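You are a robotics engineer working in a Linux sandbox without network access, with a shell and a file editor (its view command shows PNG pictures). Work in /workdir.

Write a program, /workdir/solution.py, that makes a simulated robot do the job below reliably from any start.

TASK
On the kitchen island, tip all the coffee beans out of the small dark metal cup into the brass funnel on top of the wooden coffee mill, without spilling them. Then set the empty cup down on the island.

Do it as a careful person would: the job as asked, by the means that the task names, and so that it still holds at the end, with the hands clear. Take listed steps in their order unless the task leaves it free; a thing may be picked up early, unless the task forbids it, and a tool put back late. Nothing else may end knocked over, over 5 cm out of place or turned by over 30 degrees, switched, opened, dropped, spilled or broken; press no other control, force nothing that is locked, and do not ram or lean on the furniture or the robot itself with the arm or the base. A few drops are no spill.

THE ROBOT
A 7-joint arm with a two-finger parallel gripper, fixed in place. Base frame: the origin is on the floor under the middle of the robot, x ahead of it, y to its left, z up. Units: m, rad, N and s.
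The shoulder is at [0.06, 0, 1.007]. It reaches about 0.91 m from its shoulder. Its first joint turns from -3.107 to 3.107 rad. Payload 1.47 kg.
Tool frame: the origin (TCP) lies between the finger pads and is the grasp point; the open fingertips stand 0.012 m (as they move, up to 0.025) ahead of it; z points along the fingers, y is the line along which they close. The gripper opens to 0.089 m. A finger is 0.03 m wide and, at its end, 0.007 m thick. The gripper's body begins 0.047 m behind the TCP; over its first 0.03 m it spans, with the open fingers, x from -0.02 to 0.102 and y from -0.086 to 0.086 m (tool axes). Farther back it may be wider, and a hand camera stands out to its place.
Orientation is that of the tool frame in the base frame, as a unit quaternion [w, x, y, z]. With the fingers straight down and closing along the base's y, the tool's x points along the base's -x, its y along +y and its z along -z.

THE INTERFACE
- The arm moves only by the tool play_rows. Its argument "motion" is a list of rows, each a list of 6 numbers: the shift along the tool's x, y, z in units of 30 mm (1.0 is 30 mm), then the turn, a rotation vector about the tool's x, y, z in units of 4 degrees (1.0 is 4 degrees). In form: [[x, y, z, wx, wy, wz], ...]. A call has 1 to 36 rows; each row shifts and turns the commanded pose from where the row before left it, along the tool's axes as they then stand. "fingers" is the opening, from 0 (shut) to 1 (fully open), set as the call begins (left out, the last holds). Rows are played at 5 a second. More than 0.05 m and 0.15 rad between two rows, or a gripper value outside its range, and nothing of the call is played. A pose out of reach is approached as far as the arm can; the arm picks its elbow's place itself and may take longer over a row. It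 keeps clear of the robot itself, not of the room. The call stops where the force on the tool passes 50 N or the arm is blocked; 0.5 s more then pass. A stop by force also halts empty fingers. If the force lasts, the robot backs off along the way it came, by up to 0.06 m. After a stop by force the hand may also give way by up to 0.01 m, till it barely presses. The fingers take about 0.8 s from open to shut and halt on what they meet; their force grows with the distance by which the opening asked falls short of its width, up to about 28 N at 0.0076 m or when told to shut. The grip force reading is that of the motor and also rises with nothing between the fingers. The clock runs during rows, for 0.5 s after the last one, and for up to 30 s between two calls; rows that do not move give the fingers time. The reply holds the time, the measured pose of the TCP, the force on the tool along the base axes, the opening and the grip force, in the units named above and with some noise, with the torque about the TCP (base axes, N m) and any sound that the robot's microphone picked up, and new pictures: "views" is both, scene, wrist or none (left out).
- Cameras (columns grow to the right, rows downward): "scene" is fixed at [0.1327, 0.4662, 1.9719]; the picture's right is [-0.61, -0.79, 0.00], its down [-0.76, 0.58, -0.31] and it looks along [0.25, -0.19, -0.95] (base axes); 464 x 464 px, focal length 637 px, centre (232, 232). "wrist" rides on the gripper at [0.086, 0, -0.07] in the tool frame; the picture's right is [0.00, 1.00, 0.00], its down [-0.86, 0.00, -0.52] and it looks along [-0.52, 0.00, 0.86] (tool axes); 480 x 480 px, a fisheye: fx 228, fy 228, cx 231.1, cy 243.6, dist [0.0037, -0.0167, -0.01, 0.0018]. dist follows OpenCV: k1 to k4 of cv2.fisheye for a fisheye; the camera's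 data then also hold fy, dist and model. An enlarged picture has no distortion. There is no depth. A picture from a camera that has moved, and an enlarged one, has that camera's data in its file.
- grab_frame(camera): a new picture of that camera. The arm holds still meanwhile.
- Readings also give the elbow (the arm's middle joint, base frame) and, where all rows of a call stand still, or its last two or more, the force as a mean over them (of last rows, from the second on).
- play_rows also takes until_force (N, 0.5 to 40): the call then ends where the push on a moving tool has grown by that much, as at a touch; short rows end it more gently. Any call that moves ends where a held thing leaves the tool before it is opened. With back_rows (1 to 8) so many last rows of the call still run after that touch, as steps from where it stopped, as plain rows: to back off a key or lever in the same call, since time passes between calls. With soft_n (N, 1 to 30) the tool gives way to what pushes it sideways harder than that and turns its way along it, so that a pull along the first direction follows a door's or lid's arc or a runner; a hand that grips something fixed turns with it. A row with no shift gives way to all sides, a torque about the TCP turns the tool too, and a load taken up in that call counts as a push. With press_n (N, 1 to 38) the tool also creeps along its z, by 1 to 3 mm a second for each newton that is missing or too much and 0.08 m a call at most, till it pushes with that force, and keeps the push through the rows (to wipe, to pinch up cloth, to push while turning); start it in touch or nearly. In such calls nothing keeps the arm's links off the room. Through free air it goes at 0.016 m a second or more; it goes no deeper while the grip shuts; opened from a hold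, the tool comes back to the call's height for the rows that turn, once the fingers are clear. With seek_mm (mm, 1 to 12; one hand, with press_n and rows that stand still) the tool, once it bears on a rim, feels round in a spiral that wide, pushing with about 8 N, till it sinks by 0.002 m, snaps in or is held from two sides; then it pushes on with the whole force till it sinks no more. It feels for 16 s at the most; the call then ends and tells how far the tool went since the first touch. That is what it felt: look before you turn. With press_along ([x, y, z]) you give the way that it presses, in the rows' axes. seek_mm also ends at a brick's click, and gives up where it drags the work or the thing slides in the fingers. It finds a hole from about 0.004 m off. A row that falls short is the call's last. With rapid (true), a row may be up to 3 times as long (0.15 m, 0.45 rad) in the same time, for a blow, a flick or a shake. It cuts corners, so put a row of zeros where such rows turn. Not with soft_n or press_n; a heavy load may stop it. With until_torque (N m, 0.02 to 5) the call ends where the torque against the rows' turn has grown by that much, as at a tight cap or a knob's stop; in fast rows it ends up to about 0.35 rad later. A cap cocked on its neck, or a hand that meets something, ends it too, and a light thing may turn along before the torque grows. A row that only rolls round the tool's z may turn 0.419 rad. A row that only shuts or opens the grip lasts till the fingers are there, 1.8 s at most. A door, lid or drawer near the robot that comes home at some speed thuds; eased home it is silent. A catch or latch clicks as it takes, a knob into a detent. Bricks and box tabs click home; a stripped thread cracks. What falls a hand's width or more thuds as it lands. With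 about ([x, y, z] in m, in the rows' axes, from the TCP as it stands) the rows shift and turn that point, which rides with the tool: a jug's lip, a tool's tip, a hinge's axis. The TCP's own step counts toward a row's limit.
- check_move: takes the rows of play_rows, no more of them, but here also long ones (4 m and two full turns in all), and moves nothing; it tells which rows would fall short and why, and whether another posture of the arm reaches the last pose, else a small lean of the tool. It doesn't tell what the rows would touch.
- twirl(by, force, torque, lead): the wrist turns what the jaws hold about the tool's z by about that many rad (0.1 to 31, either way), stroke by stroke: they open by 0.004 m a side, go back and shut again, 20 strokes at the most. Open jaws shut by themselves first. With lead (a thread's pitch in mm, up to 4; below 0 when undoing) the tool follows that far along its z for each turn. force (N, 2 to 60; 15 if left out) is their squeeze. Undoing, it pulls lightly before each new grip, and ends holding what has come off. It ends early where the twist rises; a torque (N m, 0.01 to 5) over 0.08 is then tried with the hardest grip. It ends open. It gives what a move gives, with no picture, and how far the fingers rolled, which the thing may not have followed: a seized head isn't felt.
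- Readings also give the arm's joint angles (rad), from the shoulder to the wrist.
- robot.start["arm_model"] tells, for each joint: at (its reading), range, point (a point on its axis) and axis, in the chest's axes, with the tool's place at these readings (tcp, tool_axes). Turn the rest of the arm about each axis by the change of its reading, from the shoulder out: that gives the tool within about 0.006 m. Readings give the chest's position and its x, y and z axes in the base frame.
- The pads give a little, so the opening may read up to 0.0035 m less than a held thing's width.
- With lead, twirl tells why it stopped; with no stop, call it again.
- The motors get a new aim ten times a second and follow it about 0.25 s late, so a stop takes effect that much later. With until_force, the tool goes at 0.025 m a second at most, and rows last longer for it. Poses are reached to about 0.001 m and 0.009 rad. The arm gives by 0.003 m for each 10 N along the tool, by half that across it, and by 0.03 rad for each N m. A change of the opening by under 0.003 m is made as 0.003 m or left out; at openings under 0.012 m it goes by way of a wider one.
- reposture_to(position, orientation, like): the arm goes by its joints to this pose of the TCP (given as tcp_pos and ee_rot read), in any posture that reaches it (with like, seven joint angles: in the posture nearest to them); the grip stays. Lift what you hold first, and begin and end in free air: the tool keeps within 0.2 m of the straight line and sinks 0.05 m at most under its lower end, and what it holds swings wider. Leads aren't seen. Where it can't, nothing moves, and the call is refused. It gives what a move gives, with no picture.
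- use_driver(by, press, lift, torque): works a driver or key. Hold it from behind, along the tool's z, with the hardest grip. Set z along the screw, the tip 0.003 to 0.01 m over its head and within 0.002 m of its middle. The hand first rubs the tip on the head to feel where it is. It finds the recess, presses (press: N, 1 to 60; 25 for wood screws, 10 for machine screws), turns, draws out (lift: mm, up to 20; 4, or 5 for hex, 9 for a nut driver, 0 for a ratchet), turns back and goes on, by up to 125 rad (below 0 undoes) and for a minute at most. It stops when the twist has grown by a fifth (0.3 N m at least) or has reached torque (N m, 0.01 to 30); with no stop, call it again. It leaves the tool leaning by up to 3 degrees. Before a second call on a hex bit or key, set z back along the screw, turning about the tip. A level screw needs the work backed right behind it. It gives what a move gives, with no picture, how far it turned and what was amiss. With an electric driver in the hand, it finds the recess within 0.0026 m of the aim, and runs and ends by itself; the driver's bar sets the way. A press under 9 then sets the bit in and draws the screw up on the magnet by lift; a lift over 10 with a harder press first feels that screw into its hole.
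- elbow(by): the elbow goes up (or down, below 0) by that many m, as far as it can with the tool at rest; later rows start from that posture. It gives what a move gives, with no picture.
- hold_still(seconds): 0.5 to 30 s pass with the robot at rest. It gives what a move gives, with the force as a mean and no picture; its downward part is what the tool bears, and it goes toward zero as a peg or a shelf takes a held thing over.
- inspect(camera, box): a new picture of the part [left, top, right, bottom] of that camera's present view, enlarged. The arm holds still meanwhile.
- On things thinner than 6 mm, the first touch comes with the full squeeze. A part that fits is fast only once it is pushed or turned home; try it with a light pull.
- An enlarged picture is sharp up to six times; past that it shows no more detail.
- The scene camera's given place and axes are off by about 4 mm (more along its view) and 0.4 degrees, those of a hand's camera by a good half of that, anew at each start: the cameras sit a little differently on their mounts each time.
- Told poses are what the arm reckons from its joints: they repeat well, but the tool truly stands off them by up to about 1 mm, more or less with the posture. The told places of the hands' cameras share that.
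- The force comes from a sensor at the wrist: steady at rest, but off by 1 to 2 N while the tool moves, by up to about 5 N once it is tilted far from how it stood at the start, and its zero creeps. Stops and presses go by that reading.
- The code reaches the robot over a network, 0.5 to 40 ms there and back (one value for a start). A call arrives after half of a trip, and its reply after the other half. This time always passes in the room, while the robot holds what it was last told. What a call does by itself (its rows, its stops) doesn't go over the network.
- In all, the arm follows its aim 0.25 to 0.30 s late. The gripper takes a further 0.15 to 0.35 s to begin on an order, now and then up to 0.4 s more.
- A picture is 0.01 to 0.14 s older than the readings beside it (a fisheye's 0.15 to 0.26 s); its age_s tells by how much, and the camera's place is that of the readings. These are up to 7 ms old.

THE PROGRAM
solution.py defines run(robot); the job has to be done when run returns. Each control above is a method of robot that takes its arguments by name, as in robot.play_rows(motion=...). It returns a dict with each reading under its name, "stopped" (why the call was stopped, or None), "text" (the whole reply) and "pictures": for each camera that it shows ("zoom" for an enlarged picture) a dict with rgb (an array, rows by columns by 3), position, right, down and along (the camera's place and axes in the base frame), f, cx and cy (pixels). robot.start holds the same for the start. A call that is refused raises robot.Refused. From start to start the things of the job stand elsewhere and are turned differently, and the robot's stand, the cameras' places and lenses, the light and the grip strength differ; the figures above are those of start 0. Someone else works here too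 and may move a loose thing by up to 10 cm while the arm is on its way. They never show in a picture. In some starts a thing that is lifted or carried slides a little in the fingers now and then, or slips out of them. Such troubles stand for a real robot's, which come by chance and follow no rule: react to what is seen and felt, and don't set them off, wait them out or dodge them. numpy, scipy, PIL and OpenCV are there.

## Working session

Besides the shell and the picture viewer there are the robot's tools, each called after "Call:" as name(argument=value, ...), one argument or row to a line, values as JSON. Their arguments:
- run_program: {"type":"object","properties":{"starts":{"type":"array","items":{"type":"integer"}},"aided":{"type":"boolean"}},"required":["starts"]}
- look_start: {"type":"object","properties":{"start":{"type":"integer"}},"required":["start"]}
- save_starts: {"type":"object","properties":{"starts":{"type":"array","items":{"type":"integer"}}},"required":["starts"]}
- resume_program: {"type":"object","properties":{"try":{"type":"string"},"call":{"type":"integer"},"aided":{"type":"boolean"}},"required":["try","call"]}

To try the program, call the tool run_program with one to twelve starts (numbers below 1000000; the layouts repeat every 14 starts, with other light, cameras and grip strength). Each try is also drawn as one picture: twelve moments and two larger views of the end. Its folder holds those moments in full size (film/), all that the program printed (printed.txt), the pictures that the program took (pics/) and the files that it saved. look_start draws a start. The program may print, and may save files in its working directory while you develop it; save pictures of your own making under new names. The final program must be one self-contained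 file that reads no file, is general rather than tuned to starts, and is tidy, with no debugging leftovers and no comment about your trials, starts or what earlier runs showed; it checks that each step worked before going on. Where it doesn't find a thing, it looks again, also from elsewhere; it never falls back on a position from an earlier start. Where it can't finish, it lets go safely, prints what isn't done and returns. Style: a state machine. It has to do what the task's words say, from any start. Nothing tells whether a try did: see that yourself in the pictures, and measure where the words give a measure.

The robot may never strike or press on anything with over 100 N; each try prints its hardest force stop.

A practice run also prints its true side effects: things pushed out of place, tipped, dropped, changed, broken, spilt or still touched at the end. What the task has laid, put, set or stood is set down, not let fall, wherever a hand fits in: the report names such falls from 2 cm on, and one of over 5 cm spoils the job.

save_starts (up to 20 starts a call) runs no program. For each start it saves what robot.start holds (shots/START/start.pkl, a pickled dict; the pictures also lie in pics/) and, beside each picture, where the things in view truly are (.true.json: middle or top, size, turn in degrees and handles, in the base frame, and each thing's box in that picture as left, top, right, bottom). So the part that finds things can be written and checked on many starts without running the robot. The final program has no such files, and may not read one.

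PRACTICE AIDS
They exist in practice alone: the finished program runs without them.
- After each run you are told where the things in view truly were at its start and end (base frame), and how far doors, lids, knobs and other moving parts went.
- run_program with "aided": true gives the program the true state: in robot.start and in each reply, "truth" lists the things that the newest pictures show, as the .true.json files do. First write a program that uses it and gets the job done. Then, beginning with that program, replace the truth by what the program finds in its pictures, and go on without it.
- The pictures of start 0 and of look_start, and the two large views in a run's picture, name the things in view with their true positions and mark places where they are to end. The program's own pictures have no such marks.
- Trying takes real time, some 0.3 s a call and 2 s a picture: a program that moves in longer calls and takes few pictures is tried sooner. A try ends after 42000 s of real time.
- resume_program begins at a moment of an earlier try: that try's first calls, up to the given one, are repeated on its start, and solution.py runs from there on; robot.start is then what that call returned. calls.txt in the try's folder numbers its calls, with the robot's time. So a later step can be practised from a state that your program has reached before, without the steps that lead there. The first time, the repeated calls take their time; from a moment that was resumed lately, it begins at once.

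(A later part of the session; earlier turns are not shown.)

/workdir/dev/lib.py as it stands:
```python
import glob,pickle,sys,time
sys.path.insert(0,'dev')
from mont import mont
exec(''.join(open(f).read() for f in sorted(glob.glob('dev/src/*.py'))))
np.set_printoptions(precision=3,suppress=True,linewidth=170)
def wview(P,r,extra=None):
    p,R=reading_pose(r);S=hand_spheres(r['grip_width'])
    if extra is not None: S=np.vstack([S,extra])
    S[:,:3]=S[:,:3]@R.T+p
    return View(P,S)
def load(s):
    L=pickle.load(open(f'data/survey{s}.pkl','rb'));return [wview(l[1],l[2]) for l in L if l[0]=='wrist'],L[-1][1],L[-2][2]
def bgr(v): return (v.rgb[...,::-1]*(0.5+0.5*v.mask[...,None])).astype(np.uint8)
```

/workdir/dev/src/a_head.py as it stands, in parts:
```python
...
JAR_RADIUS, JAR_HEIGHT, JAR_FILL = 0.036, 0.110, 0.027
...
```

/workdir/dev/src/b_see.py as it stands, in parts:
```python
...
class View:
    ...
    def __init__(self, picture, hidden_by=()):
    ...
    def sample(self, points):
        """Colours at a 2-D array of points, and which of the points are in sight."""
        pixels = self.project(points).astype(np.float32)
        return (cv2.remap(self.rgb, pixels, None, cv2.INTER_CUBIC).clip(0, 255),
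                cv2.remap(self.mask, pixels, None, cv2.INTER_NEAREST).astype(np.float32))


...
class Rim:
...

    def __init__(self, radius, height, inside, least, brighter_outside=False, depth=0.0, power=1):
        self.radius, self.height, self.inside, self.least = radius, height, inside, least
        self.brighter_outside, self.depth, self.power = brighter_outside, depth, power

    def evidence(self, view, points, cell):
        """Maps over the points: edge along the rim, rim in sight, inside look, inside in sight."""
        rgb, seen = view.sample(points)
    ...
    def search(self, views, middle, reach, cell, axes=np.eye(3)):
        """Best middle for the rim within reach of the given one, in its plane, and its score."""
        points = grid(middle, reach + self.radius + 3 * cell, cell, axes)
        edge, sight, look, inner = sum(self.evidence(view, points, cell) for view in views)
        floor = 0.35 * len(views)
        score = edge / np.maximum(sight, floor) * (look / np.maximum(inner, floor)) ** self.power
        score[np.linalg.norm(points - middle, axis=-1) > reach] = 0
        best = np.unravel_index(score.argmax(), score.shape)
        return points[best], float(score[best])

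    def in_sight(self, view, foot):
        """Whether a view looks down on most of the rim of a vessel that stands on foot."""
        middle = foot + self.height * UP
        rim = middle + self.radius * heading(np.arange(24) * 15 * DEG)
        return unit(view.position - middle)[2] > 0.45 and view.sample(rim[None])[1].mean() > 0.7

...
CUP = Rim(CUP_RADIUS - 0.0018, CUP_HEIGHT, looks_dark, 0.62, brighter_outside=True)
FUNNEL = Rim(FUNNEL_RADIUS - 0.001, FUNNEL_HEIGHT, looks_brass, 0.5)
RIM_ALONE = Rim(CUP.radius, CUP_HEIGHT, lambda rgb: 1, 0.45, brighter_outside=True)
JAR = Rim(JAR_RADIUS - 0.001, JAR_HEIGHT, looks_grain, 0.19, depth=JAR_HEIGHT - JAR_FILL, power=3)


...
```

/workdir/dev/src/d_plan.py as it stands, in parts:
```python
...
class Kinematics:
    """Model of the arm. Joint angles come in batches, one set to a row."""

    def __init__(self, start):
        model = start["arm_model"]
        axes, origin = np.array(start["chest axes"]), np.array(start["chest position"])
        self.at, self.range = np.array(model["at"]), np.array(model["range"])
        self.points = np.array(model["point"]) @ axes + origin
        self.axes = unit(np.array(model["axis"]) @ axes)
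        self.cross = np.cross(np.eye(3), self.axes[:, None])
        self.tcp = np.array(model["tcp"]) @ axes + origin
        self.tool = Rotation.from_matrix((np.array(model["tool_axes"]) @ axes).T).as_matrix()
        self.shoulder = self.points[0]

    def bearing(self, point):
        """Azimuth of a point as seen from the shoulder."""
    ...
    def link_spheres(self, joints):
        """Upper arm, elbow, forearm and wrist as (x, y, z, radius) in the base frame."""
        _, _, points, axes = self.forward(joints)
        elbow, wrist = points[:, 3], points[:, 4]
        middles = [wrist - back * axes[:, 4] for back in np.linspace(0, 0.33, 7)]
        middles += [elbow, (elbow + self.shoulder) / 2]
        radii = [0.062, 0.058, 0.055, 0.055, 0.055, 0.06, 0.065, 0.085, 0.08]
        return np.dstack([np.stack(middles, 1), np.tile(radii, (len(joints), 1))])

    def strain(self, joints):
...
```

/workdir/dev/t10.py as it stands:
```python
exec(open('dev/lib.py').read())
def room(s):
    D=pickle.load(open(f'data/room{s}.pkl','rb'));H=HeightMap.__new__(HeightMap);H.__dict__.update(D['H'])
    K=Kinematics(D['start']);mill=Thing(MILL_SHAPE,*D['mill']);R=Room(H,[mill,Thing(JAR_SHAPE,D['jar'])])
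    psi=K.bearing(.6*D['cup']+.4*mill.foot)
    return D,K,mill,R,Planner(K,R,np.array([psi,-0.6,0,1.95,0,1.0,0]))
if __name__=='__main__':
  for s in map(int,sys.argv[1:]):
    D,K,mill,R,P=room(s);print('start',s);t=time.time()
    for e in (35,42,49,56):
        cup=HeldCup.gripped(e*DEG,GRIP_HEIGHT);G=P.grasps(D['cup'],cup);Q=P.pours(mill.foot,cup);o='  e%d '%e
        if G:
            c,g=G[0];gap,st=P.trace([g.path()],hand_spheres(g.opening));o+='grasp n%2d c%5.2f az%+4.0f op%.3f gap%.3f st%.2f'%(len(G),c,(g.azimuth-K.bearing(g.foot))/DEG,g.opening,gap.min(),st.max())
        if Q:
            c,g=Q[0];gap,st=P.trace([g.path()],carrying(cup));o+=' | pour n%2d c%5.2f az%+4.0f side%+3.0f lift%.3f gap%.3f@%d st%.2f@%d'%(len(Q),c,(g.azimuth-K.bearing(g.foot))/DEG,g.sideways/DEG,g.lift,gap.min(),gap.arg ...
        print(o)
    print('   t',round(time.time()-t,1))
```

View /workdir/dev/m.png

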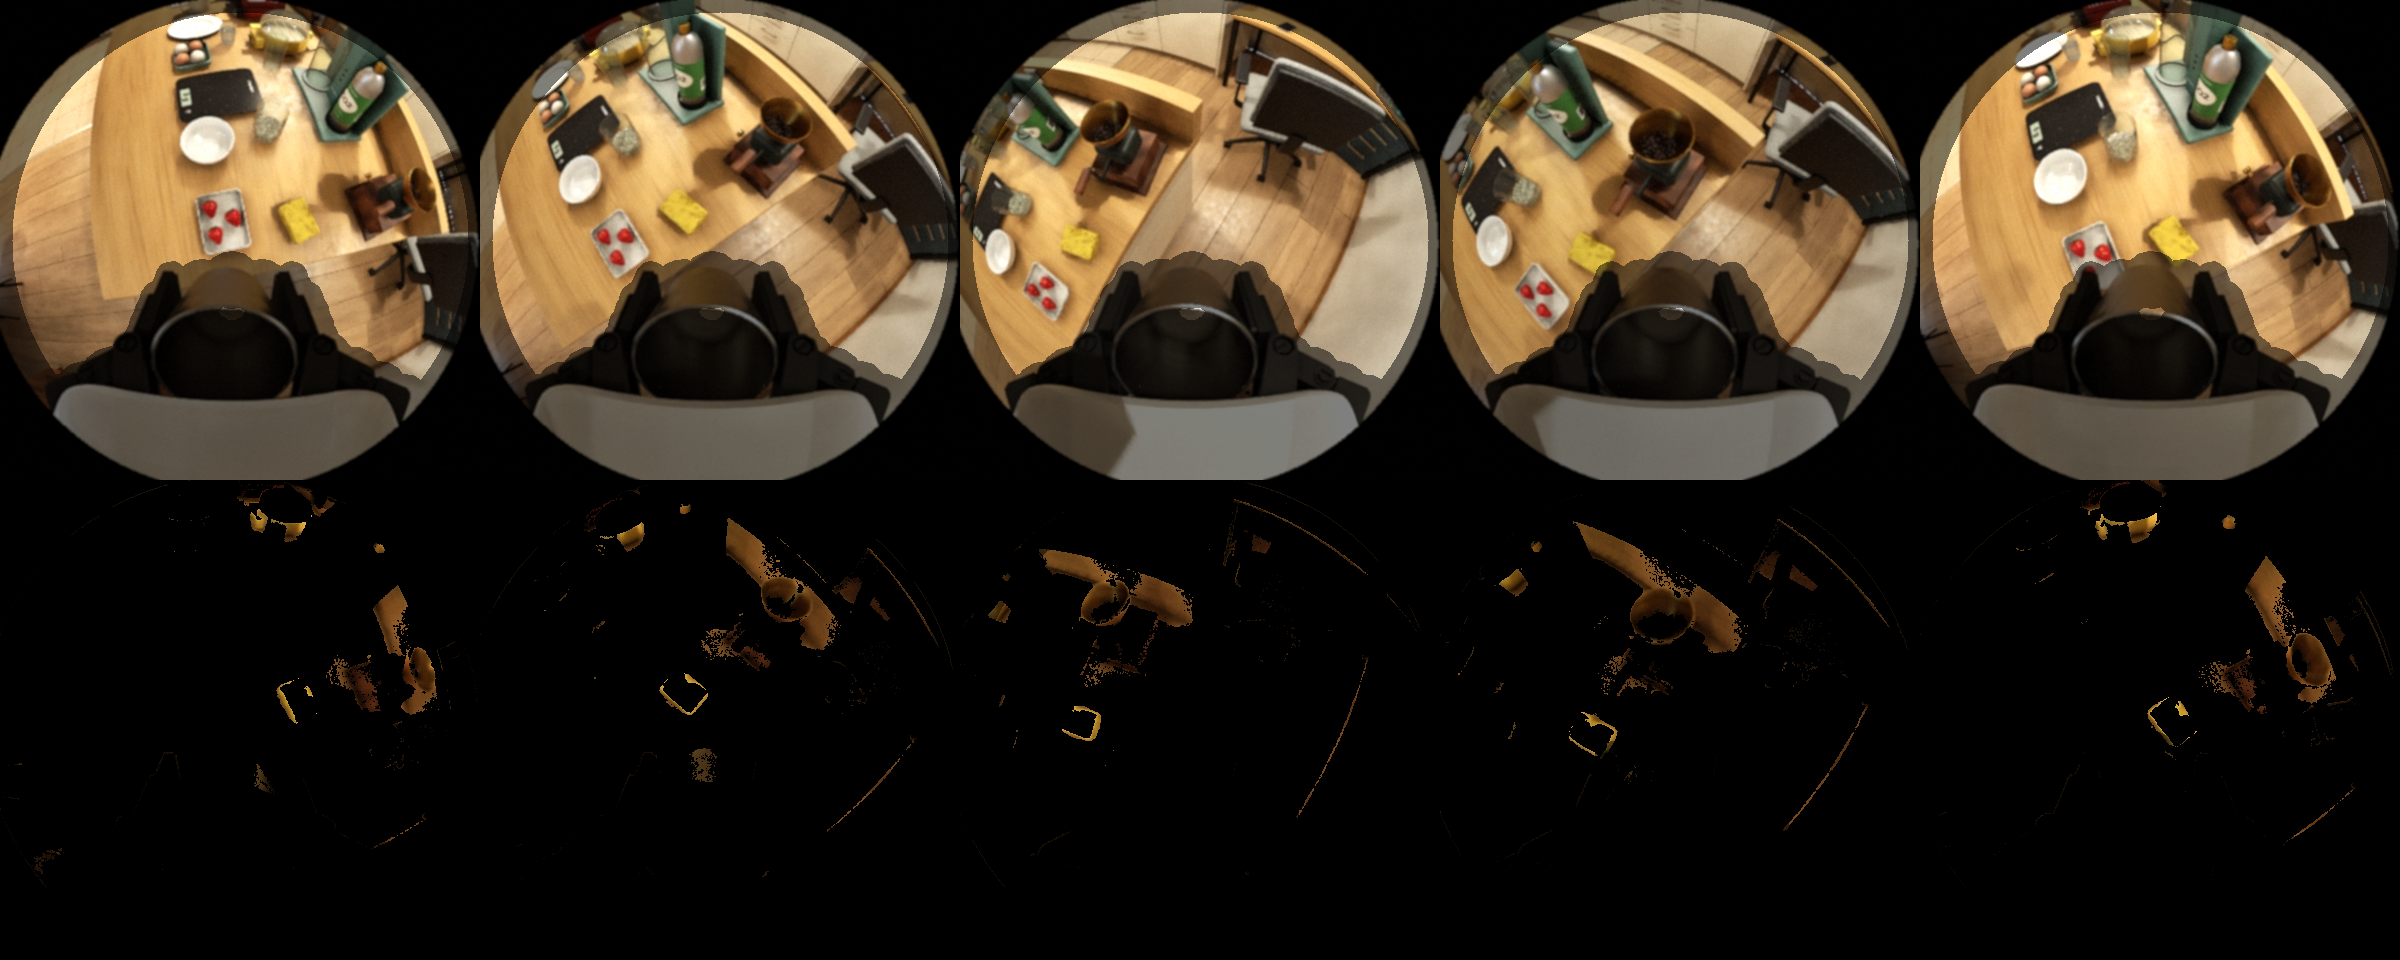

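```bash
cd /workdir && python3 - <<'EOF'
import json
d=json.load(open([f for f in __import__('glob').glob('shots/4/pics/*scene*.true.json')][0]))
print(json.dumps(d)[:1500])
EOF
for r in 017_start11 017_start12 016_start2 016_start6; do echo "#### $r"; grep -E "held|beans|plan|==" runs/$r/debug.txt | cut -c1-150 | head -50; done
```

```text
{"time_s": 0.0, "things": [{"name": "bean cup", "centre": [0.363, 0.649, 0.93], "size": [0.056, 0.055, 0.06], "yaw": -98.0, "tilt": 0, "foot_top_z": [0.9, 0.96], "box": [349, 247, 383, 280]}, {"name": "coffee mill", "centre": [0.524, 0.452, 0.998], "size": [0.14, 0.14, 0.196], "yaw": -168.0, "tilt": 0, "foot_top_z": [0.9, 1.096], "box": [215, 293, 294, 376]}, {"name": "mill crank", "centre": [0.432, 0.433, 1.053], "handles": [[0.418, 0.43, 1.068]], "moves": "turns", "axis": [-0.98, -0.2, 0.0], "pivot": [0.475, 0.442, 1.008], "now": -0.0, "shut_open": [0.0, 360.0], "box": [246, 248, 258, 294]}]}
#### 017_start11
== prepare t 0.0 q [ 1.438 -0.054  0.058  0.876  0.003  2.32  -1.644]
== survey t 8.4 q [ 1.162 -0.738  0.019  2.056  0.026  1.047 -0.019]
== approach t 56.8 q [ 1.251 -0.564  0.044  2.04   0.058  0.881 -0.04 ]
   plan Grasp rank 0 cost 14.40 foot [0.368 0.676 0.9  ] e 70 rim -0.002 az -30 (0.086, array([-0.041, -0.091, -0.   ])) gap 0.007 strain 0.31
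== grip t 78.5 q [ 1.129  0.775  0.106  1.038 -0.302  1.051  0.691]
== lift t 82.2 q [ 1.129  0.775  0.108  1.038 -0.3    1.049  0.689]
   held [-0.8  0.   2.5] depth 0.0005
== aim t 88.9 q [ 1.148  0.483  0.126  0.838 -0.265  1.538  0.6  ]
== set_down t 88.9 q [ 1.148  0.483  0.126  0.838 -0.265  1.538  0.6  ]
   plan Grasp rank 0 cost 2.93 foot [0.251 0.504 0.9  ] e 70 rim 0.000 az +5 (0.086, array([0., 0., 0.])) gap 0.030 strain 0.00
   held [-1.6  0.   1. ] depth 0.0015
== survey t 113.4 q [ 0.932 -0.037  0.253  1.559  0.049  1.271 -0.113]
== approach t 161.0 q [ 1.108 -0.588  0.23   2.042  0.251  0.899 -0.18 ]
   plan Grasp rank 0 cost 4.97 foot [0.252 0.504 0.9  ] e 49 rim 0.020 az +0 (0.086, array([0., 0., 0.])) gap 0.018 strain 0.01
== grip t 189.3 q [ 0.895 -0.017  0.323  2.505  0.066 -0.063 -0.051]
== lift t 193.0 q [ 0.897 -0.017  0.323  2.505  0.07  -0.063 -0.052]
   held [-0.8  0.   5.5] depth 0.0255
== aim t 199.3 q [ 0.941 -0.297  0.236  2.063  0.131  0.658 -0.098]
   plan Pour rank 0 cost 3.78 foot [0.433 0.478 0.9  ] e 49 rim 0.025 az +48 (np.float64(-0.5585053606381855), 0.006) gap 0.017 strain 0.87
== pour t 202.1 q [ 0.962 -0.021 -0.213  1.723  0.66   1.096 -1.201]
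   held [-0.   0.  -0.5] depth 0.025
   held [ 0.8  0.  -2. ] depth 0.023
== check_empty t 244.4 q [ 0.833 -0.019 -0.091  1.716  0.668  1.115 -1.208]
   held [-0.8  0.   2.5] depth 0.0255
   beans mm2 0
== set_down t 246.1 q [ 0.833 -0.017 -0.091  1.714  0.668  1.115 -1.206]
   plan Grasp rank 0 cost 2.49 foot [0.251 0.501 0.9  ] e 49 rim 0.025 az +5 (0.086, array([0., 0., 0.])) gap 0.015 strain 0.13
== recover t 250.1 q [ 0.841 -0.309  0.305  2.084  0.288  0.654 -0.295]
== survey t 250.1 q [ 0.841 -0.309  0.305  2.084  0.288  0.654 -0.295]
== set_down t 279.0 q [ 0.958 -0.56   0.332  1.953  0.326  1.021 -0.23 ]
   plan Grasp rank 0 cost 2.49 foot [0.251 0.501 0.9  ] e 49 rim 0.025 az +5 (0.086, array([0., 0., 0.])) gap 0.015 strain 0.13
== recover t 283.5 q [ 0.846 -0.307  0.298  2.082  0.295  0.654 -0.302]
== survey t 283.5 q [ 0.846 -0.307  0.298  2.082  0.295  0.654 -0.302]
== set_down t 312.2 q [ 0.984 -0.557  0.312  1.955  0.316  1.018 -0.225]
   plan Grasp rank 0 cost 2.49 foot [0.251 0.501 0.9  ] e 49 rim 0.025 az +5 (0.086, array([0., 0., 0.])) gap 0.015 strain 0.14
   held [-0.   0.  -0.5] depth 0.025
== withdraw t 336.9 q [ 0.86  -0.312  0.288  2.091  0.286  0.646 -0.295]
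#### 017_start12
== prepare t 0.0 q [ 0.906 -0.663 -0.457  1.737 -0.302  1.997 -2.735]
== survey t 11.6 q [ 1.023 -0.744  0.091  2.058  0.14   1.045 -0.103]
== approach t 61.9 q [ 1.211 -0.578  0.192  2.037  0.213  0.897 -0.157]
   plan Grasp rank 0 cost 7.09 foot [0.247 0.494 0.9  ] e 56 rim 0.009 az -20 (0.086, array([0., 0., 0.])) gap 0.012 strain 0.07
== grip t 88.5 q [ 0.679 -0.065  0.536  2.37  -0.583  0.307  0.876]
== lift t 92.3 q [ 0.679 -0.065  0.536  2.37  -0.583  0.309  0.874]
   held [ 0.   0.  -0.5] depth 0.0085
== aim t 98.6 q [ 0.785 -0.243  0.438  1.881 -0.131  0.93   0.428]
   plan Pour rank 0 cost 3.78 foot [0.394 0.448 0.9  ] e 56 rim 0.009 az +60 (np.float64(-0.5585053606381855), 0.006) gap 0.017 strain 0.76
== pour t 104.6 q [ 0.876 -0.042 -0.154  1.625  0.565  1.384 -1.314]
   held [ 0.   0.  -0.5] depth 0.008
   held [ 0.8  0.  -0.5] depth 0.0075
== check_empty t 147.0 q [ 0.761 -0.038 -0.04   1.62   0.572  1.391 -1.309]
   held [-0.   0.  -0.5] depth 0.007
   beans mm2 11
== set_down t 148.7 q [ 0.761 -0.038 -0.04   1.62   0.572  1.391 -1.309]
   plan Grasp rank 0 cost 2.41 foot [0.171 0.501 0.9  ] e 56 rim 0.007 az -15 (0.086, array([0., 0., 0.])) gap 0.023 strain 0.20
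== recover t 155.5 q [ 0.744 -0.346  0.555  1.953  0.063  0.899  0.202]
== survey t 155.5 q [ 0.744 -0.346  0.555  1.953  0.063  0.899  0.202]
== set_down t 185.0 q [ 0.969 -0.469  0.342  1.817  0.265  1.183 -0.19 ]
   plan Grasp rank 0 cost 2.34 foot [0.171 0.501 0.9  ] e 56 rim 0.007 az -15 (0.086, array([0., 0., 0.])) gap 0.023 strain 0.18
== recover t 189.4 q [ 0.768 -0.337  0.538  1.944  0.049  0.908  0.222]
== survey t 189.4 q [ 0.768 -0.337  0.538  1.944  0.049  0.908  0.222]
== set_down t 219.4 q [ 0.977 -0.468  0.333  1.819  0.267  1.182 -0.194]
   plan Grasp rank 0 cost 2.33 foot [0.171 0.501 0.9  ] e 56 rim 0.007 az -15 (0.086, array([0., 0., 0.])) gap 0.023 strain 0.17
== recover t 223.6 q [ 0.777 -0.335  0.529  1.944  0.044  0.908  0.22 ]
== survey t 223.6 q [ 0.777 -0.335  0.529  1.944  0.044  0.908  0.22 ]
== set_down t 283.4 q [ 0.787 -0.431  0.12   1.819  0.079  1.157 -0.054]
   plan Grasp rank 0 cost 2.27 foot [0.171 0.501 0.9  ] e 56 rim 0.007 az -15 (0.086, array([0., 0., 0.])) gap 0.023 strain 0.08
== recover t 288.4 q [ 0.887 -0.318  0.442  1.944 -0.01   0.909  0.258]
== survey t 288.4 q [ 0.887 -0.318  0.442  1.944 -0.01   0.909  0.258]
== set_down t 350.0 q [ 0.894 -0.429  0.047  1.817  0.031  1.162 -0.021]
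   plan Grasp rank 0 cost 2.22 foot [0.171 0.501 0.9  ] e 56 rim 0.007 az -15 (0.086, array([0., 0., 0.])) gap 0.023 strain 0.05
== recover t 355.0 q [ 0.955 -0.307  0.387  1.946 -0.04   0.901  0.283]
== survey t 355.0 q [ 0.955 -0.307  0.387  1.946 -0.04   0.901  0.283]
== set_down t 415.3 q [ 0.937 -0.433  0.016  1.826  0.012  1.152 -0.003]
   plan Grasp rank 0 cost 2.21 foot [0.171 0.501 0.9  ] e 56 rim 0.007 az -25 (0.086, array([0., 0., 0.])) gap 0.026 strain 0.10
== recover t 420.4 q [ 0.969 -0.278  0.417  1.902 -0.182  0.969  0.548]
== survey t 420.4 q [ 0.969 -0.278  0.417  1.902 -0.182  0.969  0.548]
== set_down t 450.8 q [ 1.227 -0.44   0.173  1.822  0.129  1.159 -0.094]
   plan Grasp rank 0 cost 2.19 foot [0.171 0.501 0.9  ] e 56 rim 0.007 az -25 (0.086, array([0., 0., 0.])) gap 0.026 strain 0.08
== recover t 455.0 q [ 1.031 -0.271  0.365  1.901 -0.208  0.976  0.564]
== survey t 455.0 q [ 1.031 -0.271  0.365  1.901 -0.208  0.976  0.564]
== set_down t 517.5 q [ 1.063 -0.433 -0.072  1.824 -0.045  1.154  0.038]
   plan Grasp rank 0 cost 2.17 foot [0.171 0.501 0.9  ] e 56 rim 0.007 az -25 (0.086, array([0., 0., 0.])) gap 0.026 strain 0.07
== recover t 522.5 q [ 1.098 -0.265  0.309  1.901 -0.23   0.979  0.578]
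== survey t 522.5 q [ 1.098 -0.265  0.309  1.901 -0.23   0.979  0.578]
== set_down t 584.0 q [ 1.171 -0.44  -0.143  1.826 -0.101  1.157  0.072]
   plan Grasp rank 0 cost 2.17 foot [0.171 0.501 0.9  ] e 56 rim 0.007 az -25 (0.086, array([0., 0., 0.])) gap 0.026 strain 0.07
== give_up t 589.0 q [ 1.21  -0.255  0.216  1.897 -0.272  0.988  0.609]
#### 016_start2
== prepare t 0.0 q [-0.695 -0.222  0.183  1.047  0.056  2.313  2.66 ]
== survey t 10.7 q [ 0.632 -0.738  0.016  2.058  0.021  1.044 -0.014]
== approach t 59.1 q [ 0.644 -0.567  0.012  2.047  0.017  0.876 -0.014]
   plan Grasp rank 0 cost 4.61 foot [0.554 0.207 0.9  ] e 49 rim 0.020 az -35 (0.086, array([0., 0., 0.])) gap 0.027 strain 0.42
== grip t 88.9 q [ 0.072  0.003  0.407  2.304 -1.087  0.496  1.588]
== lift t 92.7 q [ 0.07   0.002  0.407  2.306 -1.086  0.494  1.587]
   held [-0.8  0.  -2. ] depth 0.018
== aim t 99.0 q [ 0.159 -0.213  0.354  1.923 -0.494  0.918  0.941]
   plan Pour rank 0 cost 3.54 foot [0.574 0.039 0.9  ] e 49 rim 0.018 az -48 (np.float64(0.5585053606381855), 0.006) gap 0.017 strain 0.72
== pour t 102.2 q [-0.03  -0.332  0.25   2.009 -0.571  1.091  1.162]
   held [ 0.8  0.  -0.5] depth 0.0175
   held [ 0.   0.  -0.5] depth 0.017
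== check_empty t 145.0 q [ 0.012 -0.314  0.22   1.991 -0.585  1.103  1.168]
   held [-0.8  0.   1. ] depth 0.018
   beans mm2 0
== set_down t 146.7 q [ 0.012 -0.314  0.22   1.991 -0.585  1.103  1.168]
   plan Grasp rank 0 cost 2.11 foot [0.553 0.205 0.9  ] e 49 rim 0.018 az -25 (0.086, array([0., 0., 0.])) gap 0.024 strain 0.33
   held [0. 0. 1.] depth 0.019
== withdraw t 171.7 q [ 0.218 -0.26   0.251  1.995 -0.386  0.799  0.71 ]
#### 016_start6
== prepare t 0.0 q [ 0.595  0.401  1.995  0.752 -0.607  2.47  -1.018]
== survey t 9.5 q [ 1.04  -0.744  0.082  2.058  0.126  1.049 -0.096]
== approach t 57.8 q [ 1.229 -0.574  0.188  2.033  0.204  0.901 -0.148]
   plan Grasp rank 0 cost 3.94 foot [0.203 0.533 0.9  ] e 49 rim 0.020 az +0 (0.086, array([0., 0., 0.])) gap 0.033 strain 0.01
== grip t 85.0 q [ 1.07   0.023  0.25   2.457  0.084 -0.051 -0.077]
== lift t 88.7 q [ 1.07   0.021  0.248  2.459  0.079 -0.054 -0.073]
   held [-0.8  0.  -0.5] depth 0.0195
== aim t 94.9 q [ 1.117 -0.246  0.169  2.025  0.082  0.649 -0.063]
   plan Pour rank 0 cost 3.61 foot [0.406 0.43  0.9  ] e 49 rim 0.019 az +48 (np.float64(-0.5585053606381855), 0.006) gap 0.017 strain 0.78
== pour t 98.1 q [ 1.155 -0.218 -0.389  1.901  0.567  1.077 -1.147]
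   held [ 0.8  0.  -0.5] depth 0.019
   held [0. 0. 1.] depth 0.02
== check_empty t 140.7 q [ 1.192 -0.232 -0.41   1.916  0.55   1.056 -1.138]
   held [ 0.   0.  -0.5] depth 0.0195
   beans mm2 0
== set_down t 142.3 q [ 1.192 -0.232 -0.408  1.915  0.548  1.056 -1.136]
   plan Grasp rank 0 cost 1.75 foot [0.134 0.49  0.9  ] e 49 rim 0.019 az +5 (0.086, array([0., 0., 0.])) gap 0.028 strain 0.07
== recover t 148.1 q [ 1.168 -0.435  0.188  2.176  0.271  0.696 -0.284]
== survey t 148.1 q [ 1.168 -0.435  0.188  2.176  0.271  0.696 -0.284]
== set_down t 177.0 q [ 1.169 -0.536  0.229  1.958  0.23   1.    -0.159]
   plan Grasp rank 0 cost 1.75 foot [0.134 0.49  0.9  ] e 49 rim 0.019 az +5 (0.086, array([0., 0., 0.])) gap 0.028 strain 0.07
   held [-0.8  0.   1. ] depth 0.0205
== withdraw t 201.0 q [ 1.127 -0.443  0.223  2.183  0.297  0.695 -0.3  ]
```

```bash
cd /workdir && cp -r dev/src dev/src_v1 && python3 - <<'EOF'
import re
def sub(f,a,b,n=1):
    s=open(f).read(); assert s.count(a)>=1,(f,a); open(f,'w').write(s.replace(a,b,n))
B='dev/src/b_see.py'
sub(B,'''    def __init__(self, radius, height, inside, least, brighter_outside=False, depth=0.0, power=1):
        self.radius, self.height, self.inside, self.least = radius, height, inside, least
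        self.brighter_outside, self.depth, self.power = brighter_outside, depth, power
''','''    def __init__(self, radius, height, inside, least, brighter_outside=False, depth=0.0,
                 worth=lambda share: share):
        self.radius, self.height, self.inside, self.least = radius, height, inside, least
        self.brighter_outside, self.depth = brighter_outside, depth
        self.worth = worth    # what it counts that such a share of the inside has the look
''')
sub(B,"(look / np.maximum(inner, floor)) ** self.power","self.worth(look / np.maximum(inner, floor))")
sub(B,"looks_brass, 0.5)","looks_brass, 0.47,\n             worth=lambda share: np.minimum(share / 0.5, 1))")
sub(B,"depth=JAR_HEIGHT - JAR_FILL, power=3)","depth=JAR_HEIGHT - JAR_FILL,\n          worth=lambda share: share ** 3)")
sub(B,"view.sample(rim[None])[1].mean() > 0.7","view.sample(rim[None])[1].mean() > 0.8")
D='dev/src/d_plan.py'
sub(D,'''        middles = [wrist - back * axes[:, 4] for back in np.linspace(0, 0.33, 7)]
        middles += [elbow, (elbow + self.shoulder) / 2]
        radii = [0.062, 0.058, 0.055, 0.055, 0.055, 0.06, 0.065, 0.085, 0.08]
        return np.dstack([np.stack(middles, 1), np.tile(radii, (len(joints), 1))])
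''','''        spheres = [(wrist - back * axes[:, 4] - aside * axes[:, 5], radius)
                   for back, aside, radius in self.FOREARM]
        spheres += [(elbow, 0.085), (elbow + 0.06 * axes[:, 4] - 0.075 * axes[:, 3], 0.055),
                    ((elbow + self.shoulder) / 2, 0.08)]
        middles, radii = zip(*spheres)
        return np.dstack([np.stack(middles, 1), np.tile(radii, (len(joints), 1))])
''')
sub(D,'''one set to a row."""

''','''one set to a row."""

    # Spheres of the bent forearm: how far back from the wrist, how far aside, radius.
    FOREARM = [(0, 0, 0.062), (0, 0.052, 0.048), (0.06, 0.065, 0.036), (0.11, 0.04, 0.04),
               (0.165, 0, 0.055), (0.22, 0, 0.055), (0.275, 0, 0.06), (0.33, 0, 0.065)]

''')
EOF
python3 dev/t15.py > /dev/null; cat dev/t12.py
```

```text
exec(open('dev/t10.py').read().split("if __name__")[0])
def desc(P,K,c,g):
    gap,st=P.trace([g.path()],hand_spheres(g.opening))
    return 'c%5.2f e%2.0f h%.3f az%+4.0f op%.3f sw%.1f gap%.3f st%.2f'%(c,g.cup.pitch/DEG,.06-g.cup.rim@g.cup.axis,(g.azimuth-K.bearing(g.foot))/DEG,g.opening,np.linalg.norm(g.swerve),gap.min(),st.max())
for s in map(int,sys.argv[1:]):
    D,K,mill,R,P=room(s);t=time.time()
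    G=P.pick_ups(D['cup'],mill.foot);t1=time.time()-t
    if not G: print(s,'NONE');continue
    Q=P.pours(mill.foot,G[0][1].cup)
    U=P.put_downs(G[0][1].cup,D['cup'])
    print('%2d'%s,desc(P,K,*G[0]),'| pour %s |'%(round(Q[0][0],1) if Q else None),desc(P,K,*U[0]),(U[0][1].foot-D['cup'])[:2],'%.1f %.1f'%(t1,time.time()-t-t1))
    if not Q: print('    then',desc(P,K,*P.pick_ups(U[0][1].foot,mill.foot)[0]))
```

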